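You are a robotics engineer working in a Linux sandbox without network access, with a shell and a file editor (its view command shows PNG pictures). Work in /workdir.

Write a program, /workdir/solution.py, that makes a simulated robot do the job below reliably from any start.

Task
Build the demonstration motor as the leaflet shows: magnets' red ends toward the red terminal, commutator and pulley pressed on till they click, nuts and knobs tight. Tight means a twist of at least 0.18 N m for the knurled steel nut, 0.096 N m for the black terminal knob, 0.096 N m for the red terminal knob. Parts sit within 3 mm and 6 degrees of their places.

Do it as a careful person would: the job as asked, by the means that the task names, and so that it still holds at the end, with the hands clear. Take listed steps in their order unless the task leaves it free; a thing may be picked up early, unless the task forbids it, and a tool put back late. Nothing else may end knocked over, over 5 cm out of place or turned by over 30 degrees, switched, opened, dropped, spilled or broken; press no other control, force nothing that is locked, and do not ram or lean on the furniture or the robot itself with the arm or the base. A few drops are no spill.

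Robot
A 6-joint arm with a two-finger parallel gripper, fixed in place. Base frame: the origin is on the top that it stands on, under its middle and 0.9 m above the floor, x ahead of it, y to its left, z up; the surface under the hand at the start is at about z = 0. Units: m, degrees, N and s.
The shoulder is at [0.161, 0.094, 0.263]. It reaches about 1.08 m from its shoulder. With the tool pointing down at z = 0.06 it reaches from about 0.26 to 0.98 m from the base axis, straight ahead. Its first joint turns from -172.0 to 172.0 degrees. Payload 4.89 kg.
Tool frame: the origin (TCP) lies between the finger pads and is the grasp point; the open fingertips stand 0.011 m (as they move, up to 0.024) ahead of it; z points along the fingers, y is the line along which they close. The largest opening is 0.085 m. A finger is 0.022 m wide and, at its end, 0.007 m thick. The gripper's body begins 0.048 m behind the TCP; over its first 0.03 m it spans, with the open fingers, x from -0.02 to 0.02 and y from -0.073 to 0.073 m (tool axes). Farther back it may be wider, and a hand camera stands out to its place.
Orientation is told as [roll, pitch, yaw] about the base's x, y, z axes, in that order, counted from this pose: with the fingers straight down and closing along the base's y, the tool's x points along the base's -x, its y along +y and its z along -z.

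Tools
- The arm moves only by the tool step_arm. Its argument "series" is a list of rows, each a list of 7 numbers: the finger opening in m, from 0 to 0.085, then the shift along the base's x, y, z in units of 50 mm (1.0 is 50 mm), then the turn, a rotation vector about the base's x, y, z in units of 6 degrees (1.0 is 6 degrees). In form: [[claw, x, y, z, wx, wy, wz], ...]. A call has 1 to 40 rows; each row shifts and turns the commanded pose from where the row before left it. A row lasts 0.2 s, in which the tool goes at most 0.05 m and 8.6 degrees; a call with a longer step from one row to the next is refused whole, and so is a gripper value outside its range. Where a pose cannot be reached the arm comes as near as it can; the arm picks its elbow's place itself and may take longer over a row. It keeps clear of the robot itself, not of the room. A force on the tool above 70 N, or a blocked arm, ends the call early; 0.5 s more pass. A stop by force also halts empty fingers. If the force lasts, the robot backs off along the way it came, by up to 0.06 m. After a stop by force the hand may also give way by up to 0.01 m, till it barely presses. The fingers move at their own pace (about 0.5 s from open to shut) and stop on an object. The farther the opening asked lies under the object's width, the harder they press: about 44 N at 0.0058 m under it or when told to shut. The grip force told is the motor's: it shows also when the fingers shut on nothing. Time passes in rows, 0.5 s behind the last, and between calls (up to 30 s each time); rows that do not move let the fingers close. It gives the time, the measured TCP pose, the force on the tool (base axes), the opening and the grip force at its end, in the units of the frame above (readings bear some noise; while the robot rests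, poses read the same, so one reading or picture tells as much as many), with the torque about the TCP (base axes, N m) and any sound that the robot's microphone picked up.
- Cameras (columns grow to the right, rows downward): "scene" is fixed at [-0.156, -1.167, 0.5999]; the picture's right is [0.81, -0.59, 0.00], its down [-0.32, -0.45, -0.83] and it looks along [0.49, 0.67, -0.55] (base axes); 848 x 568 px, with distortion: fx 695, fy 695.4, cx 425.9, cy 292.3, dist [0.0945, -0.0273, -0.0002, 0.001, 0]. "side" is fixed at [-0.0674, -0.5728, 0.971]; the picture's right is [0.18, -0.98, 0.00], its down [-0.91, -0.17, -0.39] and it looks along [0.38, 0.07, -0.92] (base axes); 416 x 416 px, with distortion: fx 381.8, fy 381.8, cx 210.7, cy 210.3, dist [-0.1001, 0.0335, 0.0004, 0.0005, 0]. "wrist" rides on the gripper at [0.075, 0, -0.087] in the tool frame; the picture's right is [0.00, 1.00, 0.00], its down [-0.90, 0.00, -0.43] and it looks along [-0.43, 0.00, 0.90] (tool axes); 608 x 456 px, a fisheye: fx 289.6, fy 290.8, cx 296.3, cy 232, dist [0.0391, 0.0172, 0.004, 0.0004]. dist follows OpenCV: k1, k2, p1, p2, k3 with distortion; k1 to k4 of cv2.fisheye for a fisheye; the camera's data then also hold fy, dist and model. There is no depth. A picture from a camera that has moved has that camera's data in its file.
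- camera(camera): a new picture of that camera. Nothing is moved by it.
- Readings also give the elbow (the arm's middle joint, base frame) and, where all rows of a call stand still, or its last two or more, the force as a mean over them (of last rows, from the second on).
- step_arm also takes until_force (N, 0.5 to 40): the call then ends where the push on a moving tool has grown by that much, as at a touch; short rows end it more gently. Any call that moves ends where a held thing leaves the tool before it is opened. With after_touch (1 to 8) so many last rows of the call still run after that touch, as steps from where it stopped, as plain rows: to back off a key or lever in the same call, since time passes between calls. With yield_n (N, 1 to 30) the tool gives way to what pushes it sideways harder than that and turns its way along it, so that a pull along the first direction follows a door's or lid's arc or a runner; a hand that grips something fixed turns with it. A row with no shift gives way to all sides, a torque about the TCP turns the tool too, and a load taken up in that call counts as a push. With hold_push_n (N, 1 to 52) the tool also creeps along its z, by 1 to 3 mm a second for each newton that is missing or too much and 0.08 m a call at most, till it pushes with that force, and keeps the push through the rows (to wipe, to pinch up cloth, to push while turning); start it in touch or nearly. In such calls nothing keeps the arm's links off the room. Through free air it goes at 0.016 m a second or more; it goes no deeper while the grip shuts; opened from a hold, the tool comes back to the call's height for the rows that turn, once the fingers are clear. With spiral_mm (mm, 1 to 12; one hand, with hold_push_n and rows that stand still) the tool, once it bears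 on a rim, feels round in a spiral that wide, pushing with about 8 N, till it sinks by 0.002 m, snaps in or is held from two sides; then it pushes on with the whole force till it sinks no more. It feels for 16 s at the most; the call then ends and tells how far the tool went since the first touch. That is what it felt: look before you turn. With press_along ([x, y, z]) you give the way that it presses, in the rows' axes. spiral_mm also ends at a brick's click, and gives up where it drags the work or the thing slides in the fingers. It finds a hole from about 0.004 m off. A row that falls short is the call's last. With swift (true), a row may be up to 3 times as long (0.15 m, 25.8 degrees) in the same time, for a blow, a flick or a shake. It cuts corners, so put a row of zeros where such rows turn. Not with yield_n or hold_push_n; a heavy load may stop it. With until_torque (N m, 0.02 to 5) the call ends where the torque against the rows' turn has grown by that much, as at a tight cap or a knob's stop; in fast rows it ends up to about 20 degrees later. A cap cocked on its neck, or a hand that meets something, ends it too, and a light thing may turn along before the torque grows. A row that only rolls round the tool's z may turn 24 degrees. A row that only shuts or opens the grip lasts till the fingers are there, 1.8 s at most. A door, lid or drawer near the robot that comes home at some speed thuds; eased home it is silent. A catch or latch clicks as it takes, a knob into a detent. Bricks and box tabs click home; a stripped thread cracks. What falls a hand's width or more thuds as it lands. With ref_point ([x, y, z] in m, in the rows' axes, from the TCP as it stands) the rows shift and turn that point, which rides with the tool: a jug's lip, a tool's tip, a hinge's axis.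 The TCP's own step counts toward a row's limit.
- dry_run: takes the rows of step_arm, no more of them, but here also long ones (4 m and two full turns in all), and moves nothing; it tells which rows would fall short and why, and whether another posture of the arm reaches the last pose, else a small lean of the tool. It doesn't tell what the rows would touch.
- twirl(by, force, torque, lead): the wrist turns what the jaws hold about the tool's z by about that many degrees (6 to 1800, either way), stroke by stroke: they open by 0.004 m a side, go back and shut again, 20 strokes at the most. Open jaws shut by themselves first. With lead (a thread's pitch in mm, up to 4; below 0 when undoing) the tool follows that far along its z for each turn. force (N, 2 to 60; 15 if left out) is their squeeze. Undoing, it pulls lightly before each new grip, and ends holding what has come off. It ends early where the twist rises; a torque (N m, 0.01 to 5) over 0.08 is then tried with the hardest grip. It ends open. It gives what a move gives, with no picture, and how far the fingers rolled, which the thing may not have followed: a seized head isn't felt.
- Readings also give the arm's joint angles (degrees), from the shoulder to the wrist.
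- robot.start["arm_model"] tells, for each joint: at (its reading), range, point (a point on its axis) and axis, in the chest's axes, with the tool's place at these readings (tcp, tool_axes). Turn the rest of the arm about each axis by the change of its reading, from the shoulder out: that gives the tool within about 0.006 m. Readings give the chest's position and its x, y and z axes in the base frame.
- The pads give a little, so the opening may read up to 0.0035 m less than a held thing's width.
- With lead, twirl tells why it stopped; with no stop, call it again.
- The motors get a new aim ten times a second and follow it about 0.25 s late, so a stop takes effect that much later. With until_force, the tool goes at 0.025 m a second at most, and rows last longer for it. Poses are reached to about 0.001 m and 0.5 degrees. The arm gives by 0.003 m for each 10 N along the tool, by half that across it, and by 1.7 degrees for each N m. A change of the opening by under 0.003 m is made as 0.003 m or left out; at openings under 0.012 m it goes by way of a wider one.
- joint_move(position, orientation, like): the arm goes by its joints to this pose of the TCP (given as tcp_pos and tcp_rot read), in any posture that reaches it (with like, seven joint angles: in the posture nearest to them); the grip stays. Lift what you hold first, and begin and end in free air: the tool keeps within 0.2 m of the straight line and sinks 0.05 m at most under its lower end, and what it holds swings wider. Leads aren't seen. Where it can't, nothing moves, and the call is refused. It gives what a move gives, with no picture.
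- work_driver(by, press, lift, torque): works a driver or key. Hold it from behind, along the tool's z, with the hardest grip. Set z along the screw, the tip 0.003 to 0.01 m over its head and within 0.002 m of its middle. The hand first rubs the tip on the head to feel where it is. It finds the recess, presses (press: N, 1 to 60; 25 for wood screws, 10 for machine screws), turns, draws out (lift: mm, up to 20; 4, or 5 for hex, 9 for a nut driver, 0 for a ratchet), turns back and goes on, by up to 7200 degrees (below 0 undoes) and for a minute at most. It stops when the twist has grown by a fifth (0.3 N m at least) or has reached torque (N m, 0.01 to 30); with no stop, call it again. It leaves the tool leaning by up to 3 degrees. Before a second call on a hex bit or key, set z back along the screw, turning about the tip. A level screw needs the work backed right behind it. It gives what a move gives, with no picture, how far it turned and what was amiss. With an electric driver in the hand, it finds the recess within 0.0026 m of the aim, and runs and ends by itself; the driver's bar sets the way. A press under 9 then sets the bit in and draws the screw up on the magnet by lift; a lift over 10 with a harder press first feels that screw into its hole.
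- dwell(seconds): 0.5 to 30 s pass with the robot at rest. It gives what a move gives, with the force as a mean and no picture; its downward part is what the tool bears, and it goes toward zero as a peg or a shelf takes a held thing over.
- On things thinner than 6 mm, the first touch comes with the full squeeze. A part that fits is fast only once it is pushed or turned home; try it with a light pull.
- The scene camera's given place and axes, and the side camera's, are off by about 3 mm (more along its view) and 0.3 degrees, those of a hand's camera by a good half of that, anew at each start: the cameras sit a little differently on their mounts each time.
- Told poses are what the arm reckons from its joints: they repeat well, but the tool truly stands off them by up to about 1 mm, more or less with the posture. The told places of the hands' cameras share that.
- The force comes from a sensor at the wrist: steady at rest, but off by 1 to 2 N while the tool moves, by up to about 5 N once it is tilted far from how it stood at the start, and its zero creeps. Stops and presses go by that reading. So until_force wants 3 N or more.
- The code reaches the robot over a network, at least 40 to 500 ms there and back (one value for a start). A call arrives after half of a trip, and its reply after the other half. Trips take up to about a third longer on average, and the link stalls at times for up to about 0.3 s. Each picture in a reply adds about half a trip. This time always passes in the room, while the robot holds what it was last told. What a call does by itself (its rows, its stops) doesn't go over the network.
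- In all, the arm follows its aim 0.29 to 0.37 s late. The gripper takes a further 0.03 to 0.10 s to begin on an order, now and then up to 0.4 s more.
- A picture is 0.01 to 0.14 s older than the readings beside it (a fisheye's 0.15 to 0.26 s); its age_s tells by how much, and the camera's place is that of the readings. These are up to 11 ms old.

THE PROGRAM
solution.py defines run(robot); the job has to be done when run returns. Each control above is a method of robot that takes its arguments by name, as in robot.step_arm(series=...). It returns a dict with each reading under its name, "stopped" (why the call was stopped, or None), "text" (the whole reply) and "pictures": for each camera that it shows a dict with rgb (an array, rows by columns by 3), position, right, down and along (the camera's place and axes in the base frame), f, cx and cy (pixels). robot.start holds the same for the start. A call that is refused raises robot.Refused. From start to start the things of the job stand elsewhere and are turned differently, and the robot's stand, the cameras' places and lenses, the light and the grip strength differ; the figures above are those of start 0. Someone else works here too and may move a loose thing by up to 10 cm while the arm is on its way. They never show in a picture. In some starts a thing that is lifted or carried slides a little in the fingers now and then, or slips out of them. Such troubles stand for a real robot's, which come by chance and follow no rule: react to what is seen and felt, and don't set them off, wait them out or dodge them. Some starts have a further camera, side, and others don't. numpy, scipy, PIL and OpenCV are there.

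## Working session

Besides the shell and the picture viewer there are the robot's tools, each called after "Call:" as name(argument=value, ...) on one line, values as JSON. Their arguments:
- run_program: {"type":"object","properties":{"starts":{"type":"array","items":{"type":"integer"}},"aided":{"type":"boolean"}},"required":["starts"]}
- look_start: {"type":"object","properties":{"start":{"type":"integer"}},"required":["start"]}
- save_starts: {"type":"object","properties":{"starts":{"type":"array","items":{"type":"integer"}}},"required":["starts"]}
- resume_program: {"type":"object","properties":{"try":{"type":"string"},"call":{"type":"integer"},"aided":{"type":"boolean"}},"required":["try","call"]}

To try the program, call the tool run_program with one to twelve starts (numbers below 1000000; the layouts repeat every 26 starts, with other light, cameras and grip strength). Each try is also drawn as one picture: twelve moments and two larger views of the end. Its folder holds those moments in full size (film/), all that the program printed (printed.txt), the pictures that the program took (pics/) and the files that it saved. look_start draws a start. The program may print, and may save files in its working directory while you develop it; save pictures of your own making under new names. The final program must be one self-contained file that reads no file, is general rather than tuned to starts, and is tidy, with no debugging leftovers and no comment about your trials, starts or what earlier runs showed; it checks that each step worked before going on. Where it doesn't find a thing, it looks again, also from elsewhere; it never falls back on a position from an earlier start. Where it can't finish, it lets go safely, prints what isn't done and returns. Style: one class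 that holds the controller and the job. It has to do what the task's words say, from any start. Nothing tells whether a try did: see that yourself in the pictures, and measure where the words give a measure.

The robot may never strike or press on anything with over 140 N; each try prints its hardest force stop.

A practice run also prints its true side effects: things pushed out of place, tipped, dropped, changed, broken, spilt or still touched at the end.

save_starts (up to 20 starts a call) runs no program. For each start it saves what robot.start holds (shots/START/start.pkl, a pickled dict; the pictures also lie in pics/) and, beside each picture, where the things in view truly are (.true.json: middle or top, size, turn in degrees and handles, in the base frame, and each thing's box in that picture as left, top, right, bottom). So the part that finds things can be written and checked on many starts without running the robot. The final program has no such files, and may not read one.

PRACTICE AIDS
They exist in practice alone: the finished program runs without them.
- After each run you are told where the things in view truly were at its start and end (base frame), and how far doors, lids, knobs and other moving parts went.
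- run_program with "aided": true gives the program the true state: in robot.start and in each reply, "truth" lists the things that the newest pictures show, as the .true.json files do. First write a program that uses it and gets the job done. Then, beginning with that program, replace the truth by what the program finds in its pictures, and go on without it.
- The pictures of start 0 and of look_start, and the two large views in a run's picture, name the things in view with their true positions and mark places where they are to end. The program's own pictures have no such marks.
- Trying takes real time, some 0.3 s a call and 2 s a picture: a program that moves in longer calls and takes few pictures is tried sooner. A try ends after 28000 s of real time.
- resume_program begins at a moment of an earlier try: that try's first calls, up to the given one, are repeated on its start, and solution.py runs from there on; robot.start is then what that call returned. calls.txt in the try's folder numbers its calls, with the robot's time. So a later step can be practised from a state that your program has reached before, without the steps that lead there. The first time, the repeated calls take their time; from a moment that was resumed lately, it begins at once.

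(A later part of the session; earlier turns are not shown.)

```bash
cd /workdir; ls; ls dev; wc -l dev/*.py solution.py; ls runs | tail -12
```

```text
__pycache__
dev
dev_033
pics
runs
shots
solution.py
start0
base.pkl
cal.pkl
data.py
dimfit.py
doc.py
e1.py
e10.py
e2.py
e3.py
e4.py
e5.py
e6.py
e7.py
e8.py
e9.py
ed.py
exp0.py
fitb2.py
fitb3.py
fitbase.py
fitobs.py
fitobs2.py
fitobs3.py
fitpaint.py
fitparts.py
furn.pkl
gmm.py
handchk.py
hdr.py
label.py
lib.py
mk.sh
mke.sh
mos2.py
mosaic.py
p1_geom.py
p2_models.py
p3_vision.py
p4_arm.py
p4b_find.py
p4b_old.py
p5_bak1.py
p5_job.py
p6_dev.py
paints.txt
pul.py
rl.py
samples.pkl
showfit.py
slide.py
spirals.py
survey0.py
t.py
t1.py
t10.py
t11.py
t12.py
t13.py
t14.py
t15.py
t16.py
t17.py
t18.py
t19.py
t2.py
t20.py
t21.py
t22.py
t23.py
t24.py
t25.py
t26.py
t27.py
t28.py
t29.py
t3.py
t30.py
t31.py
t32.py
t33.py
t4.py
t5.py
t6.py
t7.py
t8.py
t9.py
tall.py
tb.py
tb2.py
tc.py
tchain.py
tdrop.py
tf.py
tl.py
tnudge.py
tp.py
tp2.py
tp3.py
tp4.py
tp5.py
tp6.py
tplan.py
v.py
vh.py
vk.py
vp.py
x1.py
x2.py
x3.py
x4.py
x5.py
x6.py
x7.py
yel.py
    24 dev/data.py
    72 dev/dimfit.py
     9 dev/doc.py
     9 dev/e1.py
    24 dev/e10.py
     7 dev/e2.py
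     8 dev/e3.py
     9 dev/e4.py
    15 dev/e5.py
    11 dev/e6.py
    15 dev/e7.py
    15 dev/e8.py
    17 dev/e9.py
     4 dev/ed.py
    99 dev/exp0.py
    13 dev/fitb2.py
    22 dev/fitb3.py
    21 dev/fitbase.py
    15 dev/fitobs.py
    19 dev/fitobs2.py
    19 dev/fitobs3.py
    20 dev/fitpaint.py
    48 dev/fitparts.py
    12 dev/gmm.py
    10 dev/handchk.py
    10 dev/hdr.py
    39 dev/label.py
     4 dev/lib.py
     9 dev/mos2.py
    16 dev/mosaic.py
   239 dev/p1_geom.py
   199 dev/p2_models.py
   302 dev/p3_vision.py
   217 dev/p4_arm.py
   353 dev/p4b_find.py
   102 dev/p4b_old.py
   838 dev/p5_bak1.py
   868 dev/p5_job.py
    73 dev/p6_dev.py
    17 dev/pul.py
    34 dev/rl.py
    13 dev/showfit.py
    19 dev/slide.py
    12 dev/spirals.py
    44 dev/survey0.py
    27 dev/t.py
    18 dev/t1.py
    13 dev/t10.py
    10 dev/t11.py
    10 dev/t12.py
     9 dev/t13.py
    26 dev/t14.py
    13 dev/t15.py
    12 dev/t16.py
    17 dev/t17.py
    21 dev/t18.py
    21 dev/t19.py
    18 dev/t2.py
    11 dev/t20.py
    14 dev/t21.py
     8 dev/t22.py
    19 dev/t23.py
    23 dev/t24.py
    16 dev/t25.py
     7 dev/t26.py
     9 dev/t27.py
    21 dev/t28.py
     8 dev/t29.py
     5 dev/t3.py
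    23 dev/t30.py
    24 dev/t31.py
    13 dev/t32.py
    10 dev/t33.py
     3 dev/t4.py
    16 dev/t5.py
    16 dev/t6.py
    32 dev/t7.py
     4 dev/t8.py
    15 dev/t9.py
    20 dev/tall.py
    11 dev/tb.py
     9 dev/tb2.py
    12 dev/tc.py
    25 dev/tchain.py
    35 dev/tdrop.py
    25 dev/tf.py
    52 dev/tl.py
    11 dev/tnudge.py
    17 dev/tp.py
     9 dev/tp2.py
    11 dev/tp3.py
    12 dev/tp4.py
     7 dev/tp5.py
     9 dev/tp6.py
    19 dev/tplan.py
     2 dev/v.py
     6 dev/vh.py
    10 dev/vk.py
     8 dev/vp.py
     6 dev/x1.py
    19 dev/x2.py
    25 dev/x3.py
    36 dev/x4.py
    19 dev/x5.py
    25 dev/x6.py
    17 dev/x7.py
    14 dev/yel.py
  2261 solution.py
  7189 total
034_start12
034_start20
034_start7
035_start15
036_start15
036_start18
036_start23
036_start41
037_start104
037_start111
037_start114
037_start119
```

```bash
cd /workdir; cat runs/037_start104/log.txt | cut -c1-220 | head -150
```

```text
  #1 t5 find_base/look_at/travel  n13 tcp [ 274. -164.  334.] F[0.4 0.4 0.1] Tz0.01 w85.2 j7 -7
   pic 1 find_base/look_at/look
  #3 t10 find_base/look_at/travel  n16 tcp [ 278. -514.  335.] F[0.1 0.4 0.6] Tz0.04 w85.2 j7 -6
   pic 2 find_base/look_at/look
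  #5 t13 find_base/look_at/travel  n12 tcp [ 232. -764.  326.] F[-0.1  1.1  1.1] Tz-0.04 w85.2 j7 1
   pic 3 find_base/look_at/look
  #7 t19 take_stock/look_at/travel  n15 tcp [  7.3 -23.5 221.2] F[-0.1  0.2  0.3] Tz0.01 w85.2 j7 81
   pic 4 take_stock/look_at/look
  #9 t24 take_stock/look_at/travel  n17 tcp [ 24.4   7.  221.3] F[0.1 0.2 0.2] Tz0.02 w85.2 j7 -5
   pic 5 take_stock/look_at/look
  #11 t28 take_stock/look_at/travel  n15 tcp [  0.7  25.4 220.9] F[0.  0.1 0.2] Tz-0.02 w85.2 j7 -78
   pic 6 take_stock/look_at/look
  #13 t37 survey/look_at/travel  n17 tcp [-228.9 -131.5  174.4] F[-0.   0.1  0.8] Tz-0.01 w85.2 j7 1
   pic 7 survey/look_at/look
  #15 t40 survey/look_at/travel  n11 tcp [ -29.3 -194.4  177.1] F[-0.2 -0.   0.7] Tz0.02 w85.2 j7 2
   pic 8 survey/look_at/look
  #17 t44 survey/look_at/travel  n11 tcp [ 170.6 -195.1  177.8] F[0.3 0.7 1. ] Tz0.01 w85.2 j7 6
   pic 9 survey/look_at/look
  #19 t48 survey/look_at/travel  n11 tcp [351.7 -79.5 178.4] F[0.4 0.4 1.2] Tz0.02 w85.2 j7 0
   pic 10 survey/look_at/look
  #21 t51 survey/look_at/travel  n12 tcp [294.3 180.1 177.1] F[0.2 1.7 0.4] Tz-0.03 w85.2 j7 2
   pic 11 survey/look_at/look
  #23 t55 survey/look_at/travel  n10 tcp [130.6 146.3 178.6] F[-0.3  1.2  0.4] Tz0.01 w85.2 j7 4
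   pic 12 survey/look_at/look
  #25 t58 survey/look_at/travel  n11 tcp [-70.6 151.3 178.1] F[-0.7  1.   1.2] Tz-0.01 w85.2 j7 -4
   pic 13 survey/look_at/look
  #27 t62 survey/look_at/travel  n11 tcp [-264.6  256.   177.5] F[0.2 1.3 0.3] Tz0.00 w85.2 j7 2
   pic 14 survey/look_at/look
  #29 t66 survey/look_at/travel  n12 tcp [-229.7   36.2  177.9] F[-0.2  1.   0.5] Tz0.00 w85.2 j7 6
   pic 15 survey/look_at/look
     guess bridge [250.  35.  22.] tilt 0 score 0.85
     guess bar magnet [-159.   62.   17.] tilt 0 score 0.85
     guess bar magnet [-264.  156.   18.] tilt 0 score 0.82
     guess rotor [ 99. 149.  60.] tilt 0 score 0.84
     guess black knob [99. 97.  8.] tilt 0 score 0.79
     guess brush holder [193.  43.  45.] tilt 0 score 0.78
     guess black knob [173.  44.  22.] tilt 60 score 0.64
     guess brush holder [193.  97.  44.] tilt 0 score 0.79
     guess black knob [174.  98.  22.] tilt 60 score 0.64
     guess pillar [179. 150.  48.] tilt 0 score 0.76
     guess pillar [245. 150.  48.] tilt 0 score 0.72
     guess pole shoe [-56. 170.  23.] tilt 0 score 0.82
     guess pole shoe [-252.  -14.   33.] tilt 0 score 0.76
     guess pulley [-157. -244.    9.] tilt 0 score 0.74
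     guess knurled nut [351.   8.   7.] tilt 0 score 0.80
     guess knurled nut [359.  81.   7.] tilt 0 score 0.79
     guess commutator [-291.   95.    9.] tilt 0 score 0.58
     guess commutator [-291.   95.    9.] tilt 0 score 0.58
     guess red knob [250. 229.   8.] tilt 0 score 0.79
     guess black knob [99. 97.  8.] tilt 0 score 0.79
     guess flanged bush [ 50. 138.   9.] tilt 0 score 0.59
     guess bearing cup [ 50. 138.  10.] tilt 0 score 0.83
     guess flanged bush [  59. -177.    9.] tilt 0 score 0.76
     guess bearing cup [  59. -176.   10.] tilt 0 score 0.54
     guess bearing cup [ 50. 138.  10.] tilt 0 score 0.83
   find_parts missing [] cpu 23
   mount [ 0.5 -0.1  0.8 -4.8  3.5  0.9] table [207.6 181.1 148.7] base [ 281.  -524.5    0. ] -90.1 [('pedestal', array([-524.1, -281.6,    0. ])), ('tray', array([-211.9,   34.8,    0. ])), ('tray with holders', array(
   plan bearing cup [ 49.8 137.6  10.1] tilt 0 cost 3.1 w18 gap 12 lean 0/0 leeway 0.180 cpu 2.1
  #31 t95 pick/travel  n14 tcp [ 42.8 142.9  99.9] F[0.  0.1 0.7] Tz0.01 w30.0 j7 56
   pic 16 pick/look
  #33 t99 pick/feel {'until_force': 6} n13 tcp [ 42.6 143.   36.3] F[0.4 0.9 0. ] Tz0.02 w30.0 j7 56
  #34 t100 pick/set_fingers  n2 tcp [ 42.6 143.   35.6] F[0.2 0.9 0.4] Tz0.01 w18.0 j7 56
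   pic 17 pick/look
  #36 t106 insert/travel  n22 tcp [ -3.   -8.2 151.5] part [  0.2  -0.2 116. ] F[0.2 0.3 0.8] Tz0.02 w18.0 j7 -62
   pic 18 insert/take_aim/look
   follow snug 0.62 slid [-0.3  0.3 -0.1] [-0.1  0.1  0. ]
   base True [-0.1 -0.3  0.5] -0.05 like 0.72
  #38 t108 insert/move  n2 tcp [ -3.4  -8.1 151. ] part [ -0.3   0.2 115.6] F[0.5 0.1 1.5] Tz0.01 w18.0 j7 -62
  #39 t112 insert/feel {'until_force': 8} n16 tcp [-3.3 -8.1 74.5] part [-0.5  0.2 39.1] F[0.3 0.6 0.6] Tz0.03 w18.0 j7 -62
   pic 19 insert/take_aim/look
   follow snug 0.67 slid [ 0.  -0.1  0.1] [-0.1  0.1  0.1]
   base True [ 0.4  0.  -0.6] -0.00 like 0.66
  #41 t114 insert/approach/move  n2 tcp [-3.1 -8.4 67.8] part [-0.2 -0.1 32.3] F[0.9 0.1 0.2] Tz0.00 w18.0 j7 -62
  #42 t116 insert/lower/feel {'until_force': 5} n5 tcp [-2.7 -8.2 55.6] part [ 0.3  0.1 20.1] F[0.7 0.2 2.2] Tz0.02 w18.0 j7 -62 stopped in row 5: touch
   pic 20 insert/lower/look
   follow snug 0.74 slid [ 0.1 -0.   0. ] [-0.  0.  0.]
  #44 t118 release/set_fingers  n2 tcp [-2.8 -8.3 55.6] F[0.3 0.5 1.1] Tz0.02 w25.6 j7 -62
  #45 t119 release/move  n3 tcp [-3.1 -8.3 90.7] F[-0.1  1.2  0.3] Tz0.00 w25.6 j7 -62
   pic 21 stands/look
   base True [-0.1 -0.1 -0.1] -0.01 like 0.67
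   confirms bearing cup True 1 0.57 [-0.4  0.1  0.6] at [ 0. -0. 20.]
== t119 [187 s real, cpu 37] bearing cup: done
   plan pole shoe [-56.6 169.1  23.4] tilt 0 cost 3.9 w16 gap 12 lean 0/0 leeway 0.180 cpu 3.3
   plan pole shoe [-252.1  -14.5   32.8] tilt 0 cost 2.3 w36 gap 12 lean 0/0 leeway 0.048 cpu 0.5
  #47 t127 pick/travel  n13 tcp [-251.1  -13.8  120.6] F[-0.1  1.2 -0.1] Tz0.00 w47.5 j7 -21
   pic 22 pick/look
  #49 t131 pick/feel {'until_force': 6} n14 tcp [-252.7  -13.4   56.6] F[0.1 0.6 0.6] Tz0.02 w47.5 j7 -20
  #50 t133 pick/set_fingers  n2 tcp [-252.7  -13.4   56.7] F[-0.2 -0.   1.4] Tz0.02 w36.0 j7 -20
   pic 23 pick/look
  #52 t137 insert/travel  n15 tcp [ 30.2   0.9 128.7] part [30.1 -0.2 81.8] F[ 0.  -0.1 -1. ] Tz0.03 w36.0 j7 8
   pic 24 insert/take_aim/look
   follow snug 0.69 slid [0.5 0.  0.2] [0. 0. 0.]
   base True [-0.2  0.4  0.1] 0.06 like 0.75
  #54 t139 insert/move  n2 tcp [ 30.2   1.1 128.4] part [29.9 -0.1 81.4] F[ 0.1  0.7 -0.8] Tz0.02 w36.0 j7 9
  #55 t142 insert/feel {'until_force': 8} n9 tcp [30.4  1.  85.1] part [30.  -0.2 38.1] F[ 0.   0.1 -0.6] Tz0.01 w36.0 j7 9
   pic 25 insert/take_aim/look
   follow snug 0.50 slid [-0.4  0.1 -0.2] [ 0. -0.  0.]
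   base True [ 0.  -0.1  0.2] -0.01 like 0.71
  #57 t144 insert/approach/move  n2 tcp [29.8  1.6 79.2] part [29.7  0.2 32.4] F[-0.1  0.3 -0.8] Tz0.03 w36.0 j7 9
  #58 t145 insert/lower/feel {'until_force': 5} n5 tcp [30.   1.4 67.3] part [29.9  0.  20.5] F[ 0.5 -0.7 -1.8] Tz-0.01 w36.0 j7 9 stopped in row 5: touch
   pic 26 insert/lower/look
   follow snug 0.44 slid [-0.  -0.3 -0.3] [ 0.1 -0.   0. ]
  #60 t147 release/set_fingers  n2 tcp [30.   1.4 67.3] F[ 0.6 -0.2  0.4] Tz0.00 w44.4 j7 8
  #61 t149 release/move  n3 tcp [ 29.9   1.5 102. ] F[ 0.1  0.2 -0.1] Tz-0.01 w44.4 j7 9
   pic 27 stands/look
   base True [-0.2 -0.2 -0. ] 0.03 like 0.73
   confirms pole shoe True 1 0.44 [ 0.2 -0.2 -0.2] at [29.7 -0.  20. ]
== t149 [231 s real, cpu 42] first pole shoe: done
   plan pole shoe [-56.3 169.6  23.1] tilt 0 cost 2.3 w36 gap 12 lean 0/0 leeway 0.180 cpu 0.6
  #63 t153 pick/travel  n13 tcp [-56.2 171.  111.8] F[0.3 0.8 0.3] Tz0.00 w48.4 j7 -15
   pic 28 pick/look
  #65 t157 pick/feel {'until_force': 6} n14 tcp [-56.6 170.   45.8] F[-0.7  0.6  0.6] Tz0.02 w48.4 j7 -15
  #66 t159 pick/set_fingers  n2 tcp [-56.8 170.   45.9] F[-0.8  0.4  0.6] Tz0.03 w36.0 j7 -15
   pic 29 pick/look
  #68 t162 insert/travel  n11 tcp [-30.    1.3 143.5] part [-29.1   0.3  97.7] F[-0.8 -0.3 -1.5] Tz0.01 w36.0 j7 9
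   pic 30 insert/take_aim/look
   follow snug 0.47 slid [ 0.  -0.2  0.2] [-0. -0.  0.]
   base True [0.3 0.4 0.1] 0.02 like 0.74
  #70 t164 insert/move  n2 tcp [-30.4   1.  143. ] part [-29.6  -0.1  97. ] F[-0.2  0.5 -1.6] Tz0.02 w36.0 j7 10
  #71 t168 insert/feel {'until_force': 8} n12 tcp [-30.8   1.   84.3] part [-29.7  -0.4  38.4] F[ 0.3 -0.1 -0.5] Tz0.02 w36.0 j7 10
   pic 31 insert/take_aim/look
   follow snug 0.52 slid [-0.5  0.3 -0.4] [0.1 0.  0. ]
   base True [ 0.1 -0.2  0. ] 0.00 like 0.69
  #73 t170 insert/approach/move  n2 tcp [-30.4   0.9  77.7] part [-29.1   0.1  32.1] F[-0.5  0.2 -1.5] Tz0.01 w36.0 j7 9
  #74 t171 insert/lower/feel {'until_force': 5} n5 tcp [-30.5   0.7  66. ] part [-29.2  -0.2  20.4] F[0.5 1.1 1.2] Tz0.01 w36.0 j7 9 stopped in row 5: touch
   pic 32 insert/lower/look
   follow snug 0.50 slid [ 0.5 -0.2 -0.5] [-0.  -1.2  0.1]
  #76 t173 release/set_fingers  n2 tcp [-30.5   0.7  65.9] F[0.4 0.6 0.8] Tz0.02 w44.4 j7 9
  #77 t175 release/move  n3 tcp [-30.9   1.  100.9] F[0.1 0.7 0. ] Tz-0.02 w44.4 j7 9
   pic 33 stands/look
   base True [-0.1  0.1 -0. ] -0.06 like 0.70
   confirms pole shoe True 1 0.51 [-0.  -0.3 -0.6] at [-29.7   0.   20. ]
== t175 [267 s real, cpu 44] second pole shoe: done
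   plan bar magnet [-159.    61.9   17.1] tilt 0 None cpu 2.5
   plan bar magnet [-264.1  155.7   17.7] tilt 0 cost 2.0 w22 gap 12 lean 0/0 leeway 0.142 cpu 0.4
  #79 t182 pick/travel  n14 tcp [-263.8  156.3  104.7] F[-0.1  0.5 -0. ] Tz0.00 w34.3 j7 99
   pic 34 pick/look
  #81 t186 pick/feel {'until_force': 6} n14 tcp [-263.4  156.2   40.6] F[-0.5  0.6  1.2] Tz0.02 w34.3 j7 99
  #82 t188 pick/set_fingers  n2 tcp [-263.6  156.1   40.6] F[-0.5  0.9  1.6] Tz0.01 w22.1 j7 100
   pic 35 pick/look
  #84 t193 insert/travel  n19 tcp [ 75.    1.3 137. ] part [ 74.5   0.4 106.1] F[-0.1  0.4 -1.2] Tz0.02 w22.1 j7 8
   pic 36 insert/take_aim/look
   follow snug 0.57 slid [0.2 0.2 0.1] [0.1 0.  0. ]
   base True [ 0.3  0.2 -0.2] 0.00 like 0.74
  #86 t195 insert/move  n2 tcp [ 75.2   1.1 137.3] part [ 74.6   0.2 106.3] F[-0.2  1.  -0.5] Tz0.03 w22.1 j7 9
  #87 t198 insert/feel {'until_force': 8} n11 tcp [75.2  1.  85.9] part [74.6  0.1 54.9] F[-0.4  0.3  0. ] Tz0.03 w22.1 j7 9
   pic 37 insert/take_aim/look
   follow snug 0.49 slid [-0.5 -0.3  0. ] [0.1 0.  0. ]
   base True [-0.1 -0.4  0. ] 0.04 like 0.68
  #89 t200 insert/approach/move  n2 tcp [74.7  0.7 79.5] part [74.5 -0.  48.4] F[-0.1  1.  -0.8] Tz0.02 w22.1 j7 8
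```

```bash
cd /workdir; for r in 104 111 114 119; do echo "#### $r"; grep -E "^==|Setback|setback|plan .*None" runs/037_start$r/log.txt | cut -c1-200; done
```

```text
#### 104
== t119 [187 s real, cpu 37] bearing cup: done
== t149 [231 s real, cpu 42] first pole shoe: done
== t175 [267 s real, cpu 44] second pole shoe: done
   plan bar magnet [-159.    61.9   17.1] tilt 0 None cpu 2.5
== t206 [312 s real, cpu 49] first magnet: done
== t223 [334 s real, cpu 50] as the bar magnet is held, the hand has no room at its place
== t263 [384 s real, cpu 53] as the bar magnet is held, the hand has no room at its place
== t305 [432 s real, cpu 56] as the bar magnet is held, the hand has no room at its place
== t358 [502 s real, cpu 60] second magnet: done
== t394 [553 s real, cpu 69] rotor: done
== t456 [643 s real, cpu 74] commutator: done
== t490 [691 s real, cpu 79] first brush holder: done
== t524 [740 s real, cpu 81] second brush holder: done
== t562 [798 s real, cpu 92] first pillar: done
== t592 [844 s real, cpu 98] second pillar: done
== t639 [923 s real, cpu 104] bridge: done
== t675 [980 s real, cpu 107] flanged bush: done
== t816 [1261 s real, cpu 112] first nut: done
== t834 [1281 s real, cpu 114] taking the knurled nut: the fingers didn't close on it as they should
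== t990 [1599 s real, cpu 119] second nut: done
   plan pulley [-157.4 -243.4    9.2] tilt 0 None cpu 0.4
   plan pulley [-157.4 -243.4    9.2] tilt 0 None cpu 0.7
== t990 [1602 s real, cpu 122] moving the pulley to where it can be taken better
== t1076 [1737 s real, cpu 128] pulley: done
== t1272 [2151 s real, cpu 131] red knob: done
== t1444 [2521 s real, cpu 135] black knob: done
== t1462 [2548 s real, cpu 137] the motor is built
#### 111
== t114 [180 s real, cpu 35] bearing cup: done
== t143 [222 s real, cpu 45] moving the pole shoe to where it can be taken better
== t209 [304 s real, cpu 49] first pole shoe: done
== t209 [305 s real, cpu 50] moving the pole shoe to where it can be taken better
== t288 [409 s real, cpu 54] second pole shoe: done
   plan bar magnet [ -60.  -235.6    8.1] tilt 0 None cpu 0.2
== t303 [423 s real, cpu 57] taking the bar magnet: the fingers didn't close on it as they should
   plan bar magnet [ -60.2 -235.4    8.4] tilt 0 None cpu 0.2
== t408 [546 s real, cpu 67] first magnet: done
   plan bar magnet [ -59.8 -235.6    8.2] tilt 0 None cpu 0.2
== t443 [597 s real, cpu 69] second magnet: done
== t477 [649 s real, cpu 80] rotor: done
== t524 [717 s real, cpu 84] commutator: done
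== t558 [767 s real, cpu 88] first brush holder: done
== t591 [813 s real, cpu 90] second brush holder: done
== t626 [867 s real, cpu 100] first pillar: done
== t657 [916 s real, cpu 106] second pillar: done
== t702 [988 s real, cpu 111] bridge: done
== t744 [1067 s real, cpu 115] flanged bush: done
== t879 [1351 s real, cpu 121] first nut: done
== t1021 [1650 s real, cpu 124] second nut: done
== t1070 [1735 s real, cpu 128] pulley: done
== t1260 [2139 s real, cpu 133] red knob: done
== t1439 [2529 s real, cpu 137] black knob: done
== t1457 [2557 s real, cpu 139] the motor is built
#### 114
== t117 [192 s real, cpu 39] bearing cup: done
== t148 [237 s real, cpu 44] first pole shoe: done
== t175 [276 s real, cpu 46] second pole shoe: done
== t207 [321 s real, cpu 51] first magnet: done
== t232 [356 s real, cpu 52] second magnet: done
== t265 [404 s real, cpu 64] rotor: done
== t349 [522 s real, cpu 84] commutator: done
== t382 [572 s real, cpu 89] first brush holder: done
== t415 [619 s real, cpu 91] second brush holder: done
== t462 [696 s real, cpu 103] first pillar: done
== t493 [744 s real, cpu 109] second pillar: done
== t534 [812 s real, cpu 114] bridge: done
== t576 [895 s real, cpu 118] flanged bush: done
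== t711 [1152 s real, cpu 126] first nut: done
== t853 [1470 s real, cpu 130] second nut: done
== t900 [1559 s real, cpu 133] pulley: done
== t1075 [1937 s real, cpu 136] red knob: done
== t1240 [2280 s real, cpu 140] black knob: done
== t1258 [2304 s real, cpu 143] the motor is built
#### 119
== t114 [201 s real, cpu 52] bearing cup: done
== t162 [270 s real, cpu 62] first pole shoe: done
== t162 [277 s real, cpu 69] moving the pole shoe to where it can be taken better
== t236 [379 s real, cpu 74] second pole shoe: done
== t264 [416 s real, cpu 78] first magnet: done
== t289 [449 s real, cpu 80] second magnet: done
== t319 [497 s real, cpu 90] rotor: done
== t364 [564 s real, cpu 94] commutator: done
== t395 [612 s real, cpu 98] first brush holder: done
== t426 [657 s real, cpu 100] second brush holder: done
== t457 [707 s real, cpu 108] first pillar: done
== t495 [771 s real, cpu 112] second pillar: done
== t532 [828 s real, cpu 117] bridge: done
   plan flanged bush [272.  287.9   8.9] tilt 0 None cpu 0.3
   plan flanged bush [272.  287.9   8.9] tilt 0 None cpu 0.1
   plan flanged bush [272.  287.9   8.9] tilt 0 None cpu 0.1
   plan flanged bush [272.  287.9   8.9] tilt 0 None cpu 0.1
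== t601 [927 s real, cpu 136] moving the flanged bush into the open with a fingertip
== t629 [952 s real, cpu 136] no way found to take the flanged bush to its place
   plan flanged bush [271.  273.2   7.6] tilt 89 None cpu 0.1
   plan flanged bush [271.  273.2   7.6] tilt 89 None cpu 0.1
== t644 [976 s real, cpu 143] moving the flanged bush into the open with a fingertip
== t668 [999 s real, cpu 143] no way found to take the flanged bush to its place
   plan flanged bush [269.6 268.2   9.5] tilt 151 None cpu 0.2
   plan flanged bush [269.6 268.2   9.5] tilt 151 None cpu 0.2
== t680 [1018 s real, cpu 146] no way found to take the flanged bush to its place
== t787 [1172 s real, cpu 171] no flanged bush was found
   plan flanged bush [270.2 269.    8.9] tilt 90 None cpu 0.1
   plan flanged bush [270.2 269.    8.9] tilt 90 None cpu 0.1
== t880 [1318 s real, cpu 195] moving the flanged bush into the open with a fingertip
== t904 [1347 s real, cpu 195] no way found to take the flanged bush to its place
   plan flanged bush [270.1 270.6   9.1] tilt 61 None cpu 0.1
   plan flanged bush [270.1 270.6   9.1] tilt 61 None cpu 0.1
== t933 [1400 s real, cpu 209] moving the flanged bush into the open with a fingertip
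== t961 [1433 s real, cpu 209] no way found to take the flanged bush to its place
   plan flanged bush [272.9 248.4   8.1] tilt 180 None cpu 0.1
   plan flanged bush [272.9 248.4   8.1] tilt 180 None cpu 0.1
== t975 [1459 s real, cpu 215] moving the flanged bush into the open with a fingertip
== t999 [1490 s real, cpu 215] no way found to take the flanged bush to its place
   plan flanged bush [272.9 223.4   7.6] tilt 178 None cpu 0.1
   plan flanged bush [272.9 223.4   7.6] tilt 178 None cpu 0.1
== t1016 [1517 s real, cpu 221] moving the flanged bush into the open with a fingertip
== t1034 [1540 s real, cpu 221] no way found to take the flanged bush to its place
== t1046 [1563 s real, cpu 226] moving the flanged bush to where it can be taken better
== t1083 [1620 s real, cpu 232] moving the flanged bush to where it can be taken better
== t1156 [1758 s real, cpu 237] flanged bush: done
   plan knurled nut [367.7 -31.7   7. ] tilt 0 None cpu 0.3
== t1304 [2060 s real, cpu 241] first nut: done
== t1352 [2124 s real, cpu 248] moving the knurled nut to where it can be taken better
== t1522 [2460 s real, cpu 254] second nut: done
== t1584 [2615 s real, cpu 257] pulley: done
== t1750 [3004 s real, cpu 262] red knob: done
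== t1910 [3338 s real, cpu 266] black knob: done
== t1929 [3361 s real, cpu 270] the motor is built
```

```bash
cd /workdir; sed -n 1,440p dev/p5_job.py
```

```text
# ---------------------------------------------------------------- the leaflet's steps

class Step:
    """One part going to its place, in the base's frame (mm).

    at: where its underside is when it is let go. rims: the heights at which it would be caught if it missed.
    on_shaft, pressed: it is threaded on the rotor's shaft, pushed till it clicks. swing: it goes in tipped back by this
    angle and is then stood up. tight: the height to which it is then screwed down, and the twist (N m) that it needs.
    """

    def __init__(self, name, kind, at, rims, yaw=0, on_shaft=False, pressed=False, swing=0, tight=None):
        self.name, self.kind, self.on_shaft, self.pressed, self.swing = name, kind, on_shaft, pressed, swing
        self.pose = flat(*np.multiply(at, MM), yaw)
        self.rim = (rims[0] - at[2]) * MM
        self.slack = min(2.5, (rims[-1] - at[2]) / 2) * MM
        self.thread, self.twist = ((at[2] - tight[0]) * MM, tight[1]) if tight else (0, 0)
        self.part, self.spun = None, 0


def leaflet_steps():
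    return [Step("bearing cup", CUP, (0, 0, 20), [26.2]),
            Step("first pole shoe", SHOE, (29.7, 0, 20), [26.2]),
            Step("second pole shoe", SHOE, (-29.7, 0, 20), [26.2], yaw=180),
            Step("first magnet", MAGNET, (74.7, 0, 38), [42.2]),
            Step("second magnet", MAGNET, (-74.7, 0, 38), [42.2]),
            Step("rotor", ROTOR, (0, 0, 24), [40]),
            Step("commutator", COMMUTATOR, (0, 0, 72), [142], on_shaft=True, pressed=True),
            Step("first brush holder", BRUSH, (*BRUSH_PLACES[0], 20), [30.2], yaw=BRUSH_ANGLE, swing=4),
            Step("second brush holder", BRUSH, (*BRUSH_PLACES[1], 20), [30.2], yaw=BRUSH_ANGLE + 180, swing=4),
            Step("first pillar", PILLAR, (0, 52, 20), [121.5]),
            Step("second pillar", PILLAR, (0, -52, 20), [121.5]),
            Step("bridge", BRIDGE, (0, 0, 98), [142, 121.5], on_shaft=True),
            Step("flanged bush", BUSH, (0, 0, 99), [142, 106], on_shaft=True),
            Step("first nut", NUT, (0, 52, 110.5), [121.5], tight=(106, 0.18)),
            Step("second nut", NUT, (0, -52, 110.5), [121.5], tight=(106, 0.18)),
            Step("pulley", PULLEY, (0, 0, 132), [142], on_shaft=True, pressed=True),
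            Step("red knob", RED_KNOB, (96, -48, 34.2), [39.7], tight=(28, 0.096)),
            Step("black knob", BLACK_KNOB, (-96, -48, 34.2), [39.7], tight=(28, 0.096))]


Plan = namedtuple("Plan", "cost part width grasp hold gap goal")
Nudge = namedtuple("Nudge", "opening tool stroke on_top")


class Setback(Exception):
    """Something went otherwise than planned, and the step has to be taken up again."""


class NoWay(Setback):
    """The arm can't get to a pose."""


# ---------------------------------------------------------------- the controller and the job

class MotorBuilder:
    ATTEMPTS = 16
    GAZE = np.array([-0.2, 0.0, 0.98])
    BACK_OFF = frame((0, 0, -0.035))
    HOVER, CLEARANCE = 0.012, 0.02
    GIVE, ASTRIDE = 0.0003, 0.012
    TURNS, FIRMLY, NIP = 6, (1.7, 1.25), 2.3
    PICK_GAPS, DROP_GAPS = (12 * MM, 7 * MM, 4 * MM), (8 * MM, 4 * MM)
    UNSEEN = Shape([block(2400, 1400, 0, 120, ANY), block(2400, 500, 0, 280, ANY, at=(0, 430, 0))], step=200)
    SURVEY = np.array([(-0.25, -0.17, 0), (-0.05, -0.19, 0), (0.15, -0.19, 0), (0.33, -0.08, 0), (0.3, 0.2, 0),
                       (0.11, 0.14, 0), (-0.09, 0.14, 0), (-0.28, 0.24, 0), (-0.25, 0.03, 0)])
    SLIDES = np.array([frame((x * MM, 0, z * MM), (0, turn, 0)) for x in np.arange(-7, 7.1, 0.5)
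                       for z in np.arange(-2, 10.1, 0.5) for turn in (-8, -4, 0, 4, 8)])
    SWIVELS = np.array([frame((x * MM, 0, z * MM), (0, turn, 0)) for x in range(-8, 9, 2) for z in range(-8, 9, 2)
                        for turn in range(-70, 71, 10)])

    def __init__(self, robot):
        self.robot, self.reading, self.opening = robot, robot.start, FULLY_OPEN
        self.steps, self.bench = leaflet_steps(), Bench()
        self.todo = list(self.steps)
        self.mount, self.bias, self.table = np.zeros(6), np.zeros(3), TABLE_COLOUR
        self.held = self.hold = self.outline = self.width = None
        self.free_force, self.clicked = np.zeros(3), False
        self.lost, self.failed, self.scarce = [], [], set()

    def say(self, text):
        print(f"{self.reading['time']:5.0f} s  {text}")

    # ------------------------------------------------------------ the job

    def build(self):
        try:
            self.persist(self.take_stock)
            for _ in range(2 * len(self.steps)):
                if self.todo:
                    self.persist(self.advance)
            self.todo = self.todo or self.out_of_place()
        except Setback as setback:
            self.say(f"giving up: {setback}")
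        self.withdraw()
        self.say("not done: " + ", ".join(step.name for step in self.todo) if self.todo else "the motor is built")

    def persist(self, action, *arguments):
        for _ in range(self.ATTEMPTS):
            try:
                return action(*arguments)
            except (Setback, self.robot.Refused) as setback:
                self.say(setback)
        raise Setback("too many setbacks")

    def advance(self):
        """Carries out, or goes on with, the first step that is still to do."""
        step = self.todo[0]
        if step.part is None:
            self.bring(step)
        if step.pressed:
            self.press_home(step)
        elif not step.spun and not self.stands(step.part):
            self.take_back(step, "isn't in its place")
        if step.twist:
            self.screw_down(step)
        self.say(f"{self.todo.pop(0).name}: done")

    def bring(self, step):
        if self.held:
            self.set_down()
        for fussy in (step.kind.shape.high[2] < 0.05, False, False, False, False):
            parts = self.candidates(step.kind)
            seated = [part for part in parts if self.sits(part, step) and not step.pressed]
            if seated:
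                self.bench.loose.remove(seated[0])
                return self.record(step)
            plan = self.direct_plan(parts, step)
            staging = (not plan or fussy and plan.cost > 11) and self.staging_plan(parts)
            if not staging:
                break
            self.say(f"moving the {step.kind.name} to where it can be taken better")
            self.pick(staging)
            self.set_down()
        if staging or not plan:
            for part in parts:
                self.bench.distrust(part, keep=step.kind in self.scarce)
                if not staging and part in self.bench.loose:
                    self.nudge(part)
            raise Setback(f"no way found to take the {step.kind.name} to its place")
        self.pick(plan)
        gap = self.insert(step, inverse(self.bench.base.pose) @ plan.goal)
        self.record(step)
        self.release(gap)

    def record(self, step):
        step.part, step.spun = Thing(step.kind, self.bench.base.pose @ step.pose), 0
        self.bench.built.append(step.part)

    def take_back(self, step, why):
        self.bench.built.remove(step.part)
        self.lost.append(step.part.middle)
        step.part = None
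        self.todo = [other for other in self.steps if other is step or other in self.todo]
        raise Setback(f"the {step.name} {why}")

    def sits(self, part, step):
        place = Thing(step.kind, self.bench.base.pose @ step.pose)
        return norm(part.middle - place.middle) < 2.5 * MM and step.kind.angle_between(part.pose, place.pose) < 5

    def out_of_place(self):
        """Looks the motor over and returns the steps whose parts neither clicked home nor are seen where they belong."""
        views = self.look_round(self.bench.base.middle, 0.09, 0.24)
        self.locate_base(views)
        return [step for step in self.steps if not step.pressed and not self.bench.confirms(step.part, views)]

    def withdraw(self):
        for action in (self.set_down, self.stand_clear):
            try:
                action()
            except Setback as setback:
                self.say(setback)

    def stand_clear(self):
        self.travel(self.viewpoint(self.tool[:3, 3] * [1, 1, 0], 0.36), self.opening)

    # ------------------------------------------------------------ looking

    def look(self):
        """A picture of the hand's camera. The tool's readings are brought into line with the camera's place."""
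        view = View(self.robot.camera(camera="wrist")["pictures"]["wrist"], self.reading["width"])
        view.mount(self.mount)
        view.balance(self.table)
        self.bias += (view.tool - self.tool)[:3, 3]
        return view

    def viewpoint(self, point, distance, roll=0):
        """A free pose from which the hand's camera looks down on a point, as nearly as asked."""
        leans = [np.eye(4)] + [flat(yaw=way) @ frame(turn=(lean, 0, 0)) for lean in (12, 24, 36, 48) for way in range(0, 360, 45)]
        tools = np.array([lean @ flat(yaw=yaw) @ HAND_DOWN for lean in leans for yaw in range(0, 360, 15)] * 6)
        farther = np.repeat([0, -0.04, 0.03, 0.06, 0.1, 0.15], len(tools) // 6)
        tools[:, :3, 3] = point - dot(tools[:, :3, :3], (CAMERA[:3, 3] + (distance + farther[:, None]) * self.GAZE)[:, None])
        posture, terrain = Posture(tools), self.overview()
        cost = lean_of(tools) / 15 + np.abs(farther) / 0.03 + np.abs(posture.roll - roll) / 40 + self.mistrust(tools)
        order = np.argsort(cost)
        for tool in tools[order[((posture.leeway > 0.02) & terrain.clears(posture))[order]]]:
            if terrain.headroom(tool[None], self.probes(FULLY_OPEN), 0.02)[0] > self.CLEARANCE:
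                return tool
        return None

    def look_at(self, points, distance, rolls=(0,)):
        """Pictures of those of the points that the camera can be brought over."""
        views = []
        for point, roll in product(points, rolls):
            tool = self.viewpoint(point, distance, roll)
            if tool is not None:
                with suppress(NoWay):
                    self.travel(tool, FULLY_OPEN)
                    views.append(self.look())
        return views

    def look_round(self, point, radius, distance):
        first = np.random.default_rng(round(self.reading["time"])).uniform(0, 90)
        return self.look_at([point + apply(flat(yaw=first + yaw), (radius, 0, 0)) for yaw in range(0, 360, 90)], distance)

    def take_stock(self):
        """Finds the base, how the hand's camera sits, the furniture and the parts."""
        bench = self.bench = Bench()
        views = self.find_base()
        views += self.look_at([bench.base.middle], 0.25, rolls=(80, 0, -80))
        pose = fit_edges([Sighting(bench.base, view) for view in views], bench.base.pose, (4, 4, 0, 0, 0, 2),
                         (6, 4, 3, 2, 2, 1.5), mount=self.mount)
        bench.move_base(pose)
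        bench.fixtures.pop()
        bench.find_fixtures(views)
        self.survey(views)

    def find_base(self):
        """Finds the base from high up and returns the pictures that show it. The rest of the bench counts as filled."""
        rough = [View(picture, self.reading["width"] if name == "wrist" else None)
                 for name, picture in self.robot.start["pictures"].items()]
        for view in rough:
            view.balance(table_colour([view], np.zeros(3), 1.0))
        for bearing in (0, -60, 60):
            for guess in Sweep(rough, np.eye(4), (-1.1, -1.1), (1.1, 1.1), 6 * MM, [0.02]).footprints(BASE, True, 2):
                guess = guess @ flat(yaw=180 * (inverse(guess)[1, 3] > 0))
                self.bench.fixtures.append(Thing(self.UNSEEN, guess))
                views = self.look_at(apply(guess, [(x, 0, 0) for x in (-0.35, 0, 0.3)]), 0.43)
                unseen = self.bench.fixtures.pop()
                self.table = table_colour(views, guess[:3, 3], 0.4) if views else TABLE_COLOUR
                for view in views:
                    view.balance(self.table)
                self.bench.base = self.bench.find_base(views, guess)
                if self.bench.base:
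                    self.bench.fixtures.append(unseen)
                    return views
            rough += self.look_at([apply(flat(yaw=bearing), (0.6, 0, 0))], 0.5)
        raise Setback("the base wasn't found")

    def survey(self, views=(), offset=(0, 0, 0)):
        views = [*views, *self.look_at(apply(self.bench.base.pose, self.SURVEY + offset), 0.27)]
        self.bench.review(views)
        self.bench.find_parts(views, self.bench.LOW, self.bench.HIGH, np.arange(0.008, 0.05, 0.009))

    def search(self, point, reach, distance):
        """Looks round a point, brings what is known there up to date and returns the parts newly found."""
        level = min(point[2], self.overview(unseen=False).under(point, 0.02))
        views = self.look_round(np.r_[point[:2], level], distance / 3, distance)
        near_base = self.locate_base(views)
        self.bench.follow_trays(views)
        self.bench.review(views)
        known = len(self.bench.loose)
        centre = apply(inverse(self.bench.base.pose), point)[:2]
        top = Terrain(self.bench.built, point, reach, 4 * MM).heights.max()
        self.bench.find_parts(views, centre - reach, centre + reach, np.arange(0.008, max(top + 0.02, 0.05), 0.009))
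        if near_base:
            self.check_pockets(views)
        return self.bench.loose[known:]

    def check_pockets(self, views):
        """A falling part may have knocked one of those that only stand in a pocket."""
        for step in self.steps:
            if step.part and step.kind in (SHOE, MAGNET, BRUSH) and not self.bench.confirms(step.part, views, Bench.DOUBTFUL):
                if not self.bench.confirms(step.part, self.look_at([step.part.middle], 0.17, (-60, 0, 60))):
                    self.take_back(step, "has been knocked out of its place")

    def candidates(self, kind):
        """The loose parts of a kind, once whatever was lost from sight has been looked for."""
        while self.lost:
            self.search(self.lost.pop(), 0.15, 0.23)
        for offset in ((0, 0, 0), (0.06, 0.05, 0), (-0.06, -0.05, 0)):
            for part in [part for part in self.bench.loose if part.kind is kind and part.doubtful]:
                if part in self.bench.loose:
                    self.inspect(part)
            parts = [part for part in self.bench.loose if part.kind is kind]
            if parts:
                return parts
            self.survey(offset=offset)
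        self.bench.phantoms.clear()
        self.scarce.add(kind)
        raise Setback(f"no {kind.name} was found")

    def inspect(self, part):
        """Finds a part anew from close by."""
        self.bench.loose.remove(part)
        found = self.search(part.middle, 0.03, 0.16)
        for thing in found:
            thing.doubtful = False
        if not found:
            self.search(part.middle, 0.15, 0.23)

    def locate_base(self, views):
        """Follows the base, and the rotor on it. Returns whether the base was seen."""
        base = self.bench.base
        others = self.bench.things(but=base) + [self.held] * bool(self.held)
        sightings = [Sighting(base, view, others) for view in views if norm((view.eye - base.middle)[:2]) < 0.2]
        pose = fit_edges(sightings, shifted(base.pose, -UP * base.pose[2, 3]), (2, 2, 0.5, 0, 0, 1), (5, 3, 2, 1.5))
        if likeness(sightings, pose)[0] < 0.3:
            return False
        self.bench.move_base(pose)
        return True

    def locate_rotor(self, views):
        """Till the bush holds it, the rotor has some play in its cup. Returns where its top is."""
        parts, step = {part.kind: part for part in self.bench.built}, next(step for step in self.steps if step.kind is ROTOR)
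        rotor, upright = step.part, self.bench.base.pose @ step.pose
        others = self.bench.things(but=rotor) + [self.held] * bool(self.held)
        sightings = [Sighting(rotor, view, others) for view in views]
        most = 1 if BUSH in parts else 3 if COMMUTATOR in parts else 9
        poses = np.array([upright @ frame(turn=(x, y, 0)) for x, y in product(np.arange(-most, most + 0.1, 1 / 3), repeat=2)])
        starts = poses[np.argsort(-sum(sighting.scan(upright, poses) for sighting in sightings))[:4]]
        fits = [fit_edges(sightings, start, (0.5, 0.5, 0.3, 1, 1, 0), (3, 2, 1.5), hinge=np.zeros(3)) for start in starts]
        rotor.pose = max(fits, key=lambda pose: support(sightings, pose))
        if COMMUTATOR in parts:
            parts[COMMUTATOR].pose = rotor.pose @ flat(z=(parts[COMMUTATOR].pose - rotor.pose)[2, 3])
        elif tilt_of(rotor.pose) > 3:
            self.take_back(step, "doesn't stand in its cup")
        return apply(rotor.pose, UP * ROTOR.shape.high[2])

    def stands(self, part):
        """Whether a part that has just been let go is seen to be in its place."""
        views = [self.look()]
        for roll in (-60, 60, None):
            self.locate_base(views)
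            if part.kind in (ROTOR, COMMUTATOR):
                self.locate_rotor(views)
            if self.bench.confirms(part, views):
                return True
            views += self.look_at([part.middle], 0.17, [roll]) if roll else []
        return False

    def follow(self, view):
        """Finds how the held part has slid in the fingers."""
        part, tool = self.held, view.tool
        part.pose = tool @ inverse(self.hold)
        sighting = Sighting(Thing(self.outline, part.pose), view, self.bench.things(), held=True)
        slid = tool @ self.SLIDES @ inverse(tool) @ part.pose
        starts = [part.pose, *slid[np.argsort(-sighting.scan(part.pose, slid))[:6]]]
        fits = [fit_edges([sighting], start, (2, 0.5, 2, 0.5, 2, 0.5), (2.5, 2, 1.5, 1), tool[:3, :3]) for start in starts]
        pose = fits[np.argmax([sighting.snugness(fit) + 0.08 * (fit is fits[0]) for fit in fits])]
        if norm(apply(pose, part.shape.points) - apply(part.pose, part.shape.points)).max() > 1.4 * MM:
            part.pose, self.hold = pose, inverse(pose) @ tool
        if sighting.snugness(pose) < 0.35:
            self.find_swivel(view)

    def find_swivel(self, view):
        """Looks for the held part in all the ways that it can have turned between the pads."""
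        part, tool = self.held, view.tool
        sighting = Sighting(part, view, self.bench.things(), held=True)
        tips = frame(UP * tip_reach(self.width))
        poses = tool @ tips @ self.SWIVELS @ inverse(tool @ tips) @ part.pose
        starts = [part.pose, *poses[np.argsort(-rough_scores(part.shape, poses, [view]))[:8]]]
        fits = [fit_edges([sighting], start, (2, 0.5, 2, 1, 5, 1), (6, 4, 3, 2, 1.5), tool[:3, :3]) for start in starts]
        best = np.argmax([merit([sighting], fit) + 0.25 * (fit is fits[0]) for fit in fits])
        if best:
            part.pose = fits[best]
            self.hold, self.outline = inverse(part.pose) @ tool, Outline(sighting, part.pose)

    # ------------------------------------------------------------ planning

    def mistrust(self, tools):
        """A fine for poses like those that have led to nothing."""
        return sum((4.0 * (norm(tools[:, :3, 3] - tool[:3, 3]) < 0.07) * (dot(tools[:, :3, :3], tool[:3, :3]).sum(1) > 2.9)
                    for tool in self.failed), np.zeros(len(tools)))

    def rate(self, part, poses, holds, widths, gaps, most_lean):
        """For a part at each pose and each hold on it: what it costs to have the hand there, and how far it can open."""
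        terrain, overview = Terrain(self.bench.things(but=part), poses[0][:3, 3]), self.overview(but=part)
        costs, openings = np.full((len(poses), len(holds)), np.inf), np.zeros((len(poses), len(holds)))
        for pose, cost, opening in zip(poses, costs, openings):
            tools, itself = pose @ holds, Terrain([Thing(part.kind, pose)], pose[:3, 3], 0.14)
            backed, posture = tools @ self.BACK_OFF, Posture(tools)
            leeway = np.minimum(posture.leeway, Posture(shifted(backed, UP * 0.03)).leeway)
            able = (lean_of(tools) < most_lean) & (leeway > 0.002) & overview.clears(posture)
            for width, (rank, gap) in product(np.unique(widths), enumerate(gaps)):
                some = np.flatnonzero(able & (widths == width) & (cost > 1.5 * rank ** 2))
                room = terrain.room(tools[some], (width, width + gap))
                some, room = some[room > 0], room[room > 0]
                room = np.minimum(room, terrain.room(backed[some], [width + gap])) * itself.room(backed[some], [width + gap], 1)
                fine = np.array([np.inf, 4, 1.5, 0])[room] + 1.5 * rank ** 2
                better = fine < cost[some]
                cost[some[better]], opening[some[better]] = fine[better], gap
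            cost += 0.08 * lean_of(tools) + 80 * (0.03 - leeway).clip(0) + 0.004 * np.abs(posture.roll) + self.mistrust(tools)
        return costs, openings

    def plan(self, part, choices, pick_lean, drop_lean, most):
        """The best way to take a part so that it can be let go at a goal of the first list that allows it, or None."""
        grasps = grasps_of(part.kind)
        (picks,), (gaps,) = self.rate(part, [part.pose], grasps.tool, grasps.width, self.PICK_GAPS, pick_lean)
        picks += grasps.cost
        order = np.argsort(picks)
        families, firsts = np.unique(grasps.family[order], return_index=True)
        taken = order[firsts][np.searchsorted(families, grasps.family)]
        some = np.flatnonzero(np.isfinite(picks[taken]) & (grasps.skew == 0))
        for goals in choices if len(some) else ():
            drops = self.rate(part, goals, grasps.tool[some], grasps.width[some], self.DROP_GAPS, drop_lean)[0]
            totals = drops + picks[taken[some]]
            goal, drop = np.unravel_index(totals.argmin(), totals.shape)
            pick = taken[some[drop]]
            hold = grasps.tool[grasps.family[pick] if grasps.skew[pick] else pick]
            if totals[goal, drop] < most:
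                return Plan(totals[goal, drop], part, grasps.width[pick], grasps.tool[pick], hold, gaps[pick],
                            goals[goal] @ grasps.tool[some[drop]] @ inverse(hold))
        return None

    def direct_plan(self, parts, step):
        """The best way to take one of these parts straight to its place, or None."""
        goals = [self.bench.base.pose @ step.pose @ flip for flip in step.kind.flips]
        drop_lean = 10 if step.pressed else 60 if step.kind is ROTOR else 25
        parts = [part for part in parts if part.kind.tilt(part.pose) < 5 or part.kind is ROTOR]
        for pick_lean, most in ((16, 7), (70, 18)):
            plans = [plan for part in parts if (plan := self.plan(part, [goals], pick_lean, drop_lean, most))]
            if plans:
                return min(plans, key=lambda plan: plan.cost)
        return None

    def clear_spot(self, part):
        """A place on the bench with room round it, easy to reach."""
        spots = apply(self.bench.base.pose, np.mgrid[-0.26:0.36:0.02, -0.27:-0.1:0.02, 0:1].reshape(3, -1).T) * [1, 1, 0]
        terrain = self.overview(but=part, unseen=False)
        room = sum(terrain.under(spots, margin) == 0 for margin in (0.03, 0.05, 0.07, 0.09, 0.12))
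        leeway = Posture(np.array([frame(spot, (0, 0, polar(frame(spot))[0])) @ HAND_DOWN for spot in spots])).leeway
        return spots[np.argmax(room + 30 * leeway.clip(max=0.12) - norm(spots - part.middle))]

    def resting_places(self, part):
        """Lists of poses on the clear bench: in each rest or tipped so as to sink into it, the most upright first.
        A part that lies is best stood up later if its top points at the robot."""
        kind, spot = part.kind, self.clear_spot(part)
        for rest, angle in product(sorted(kind.rests, key=kind.tilt), (0, 14, 28, 55)):
```

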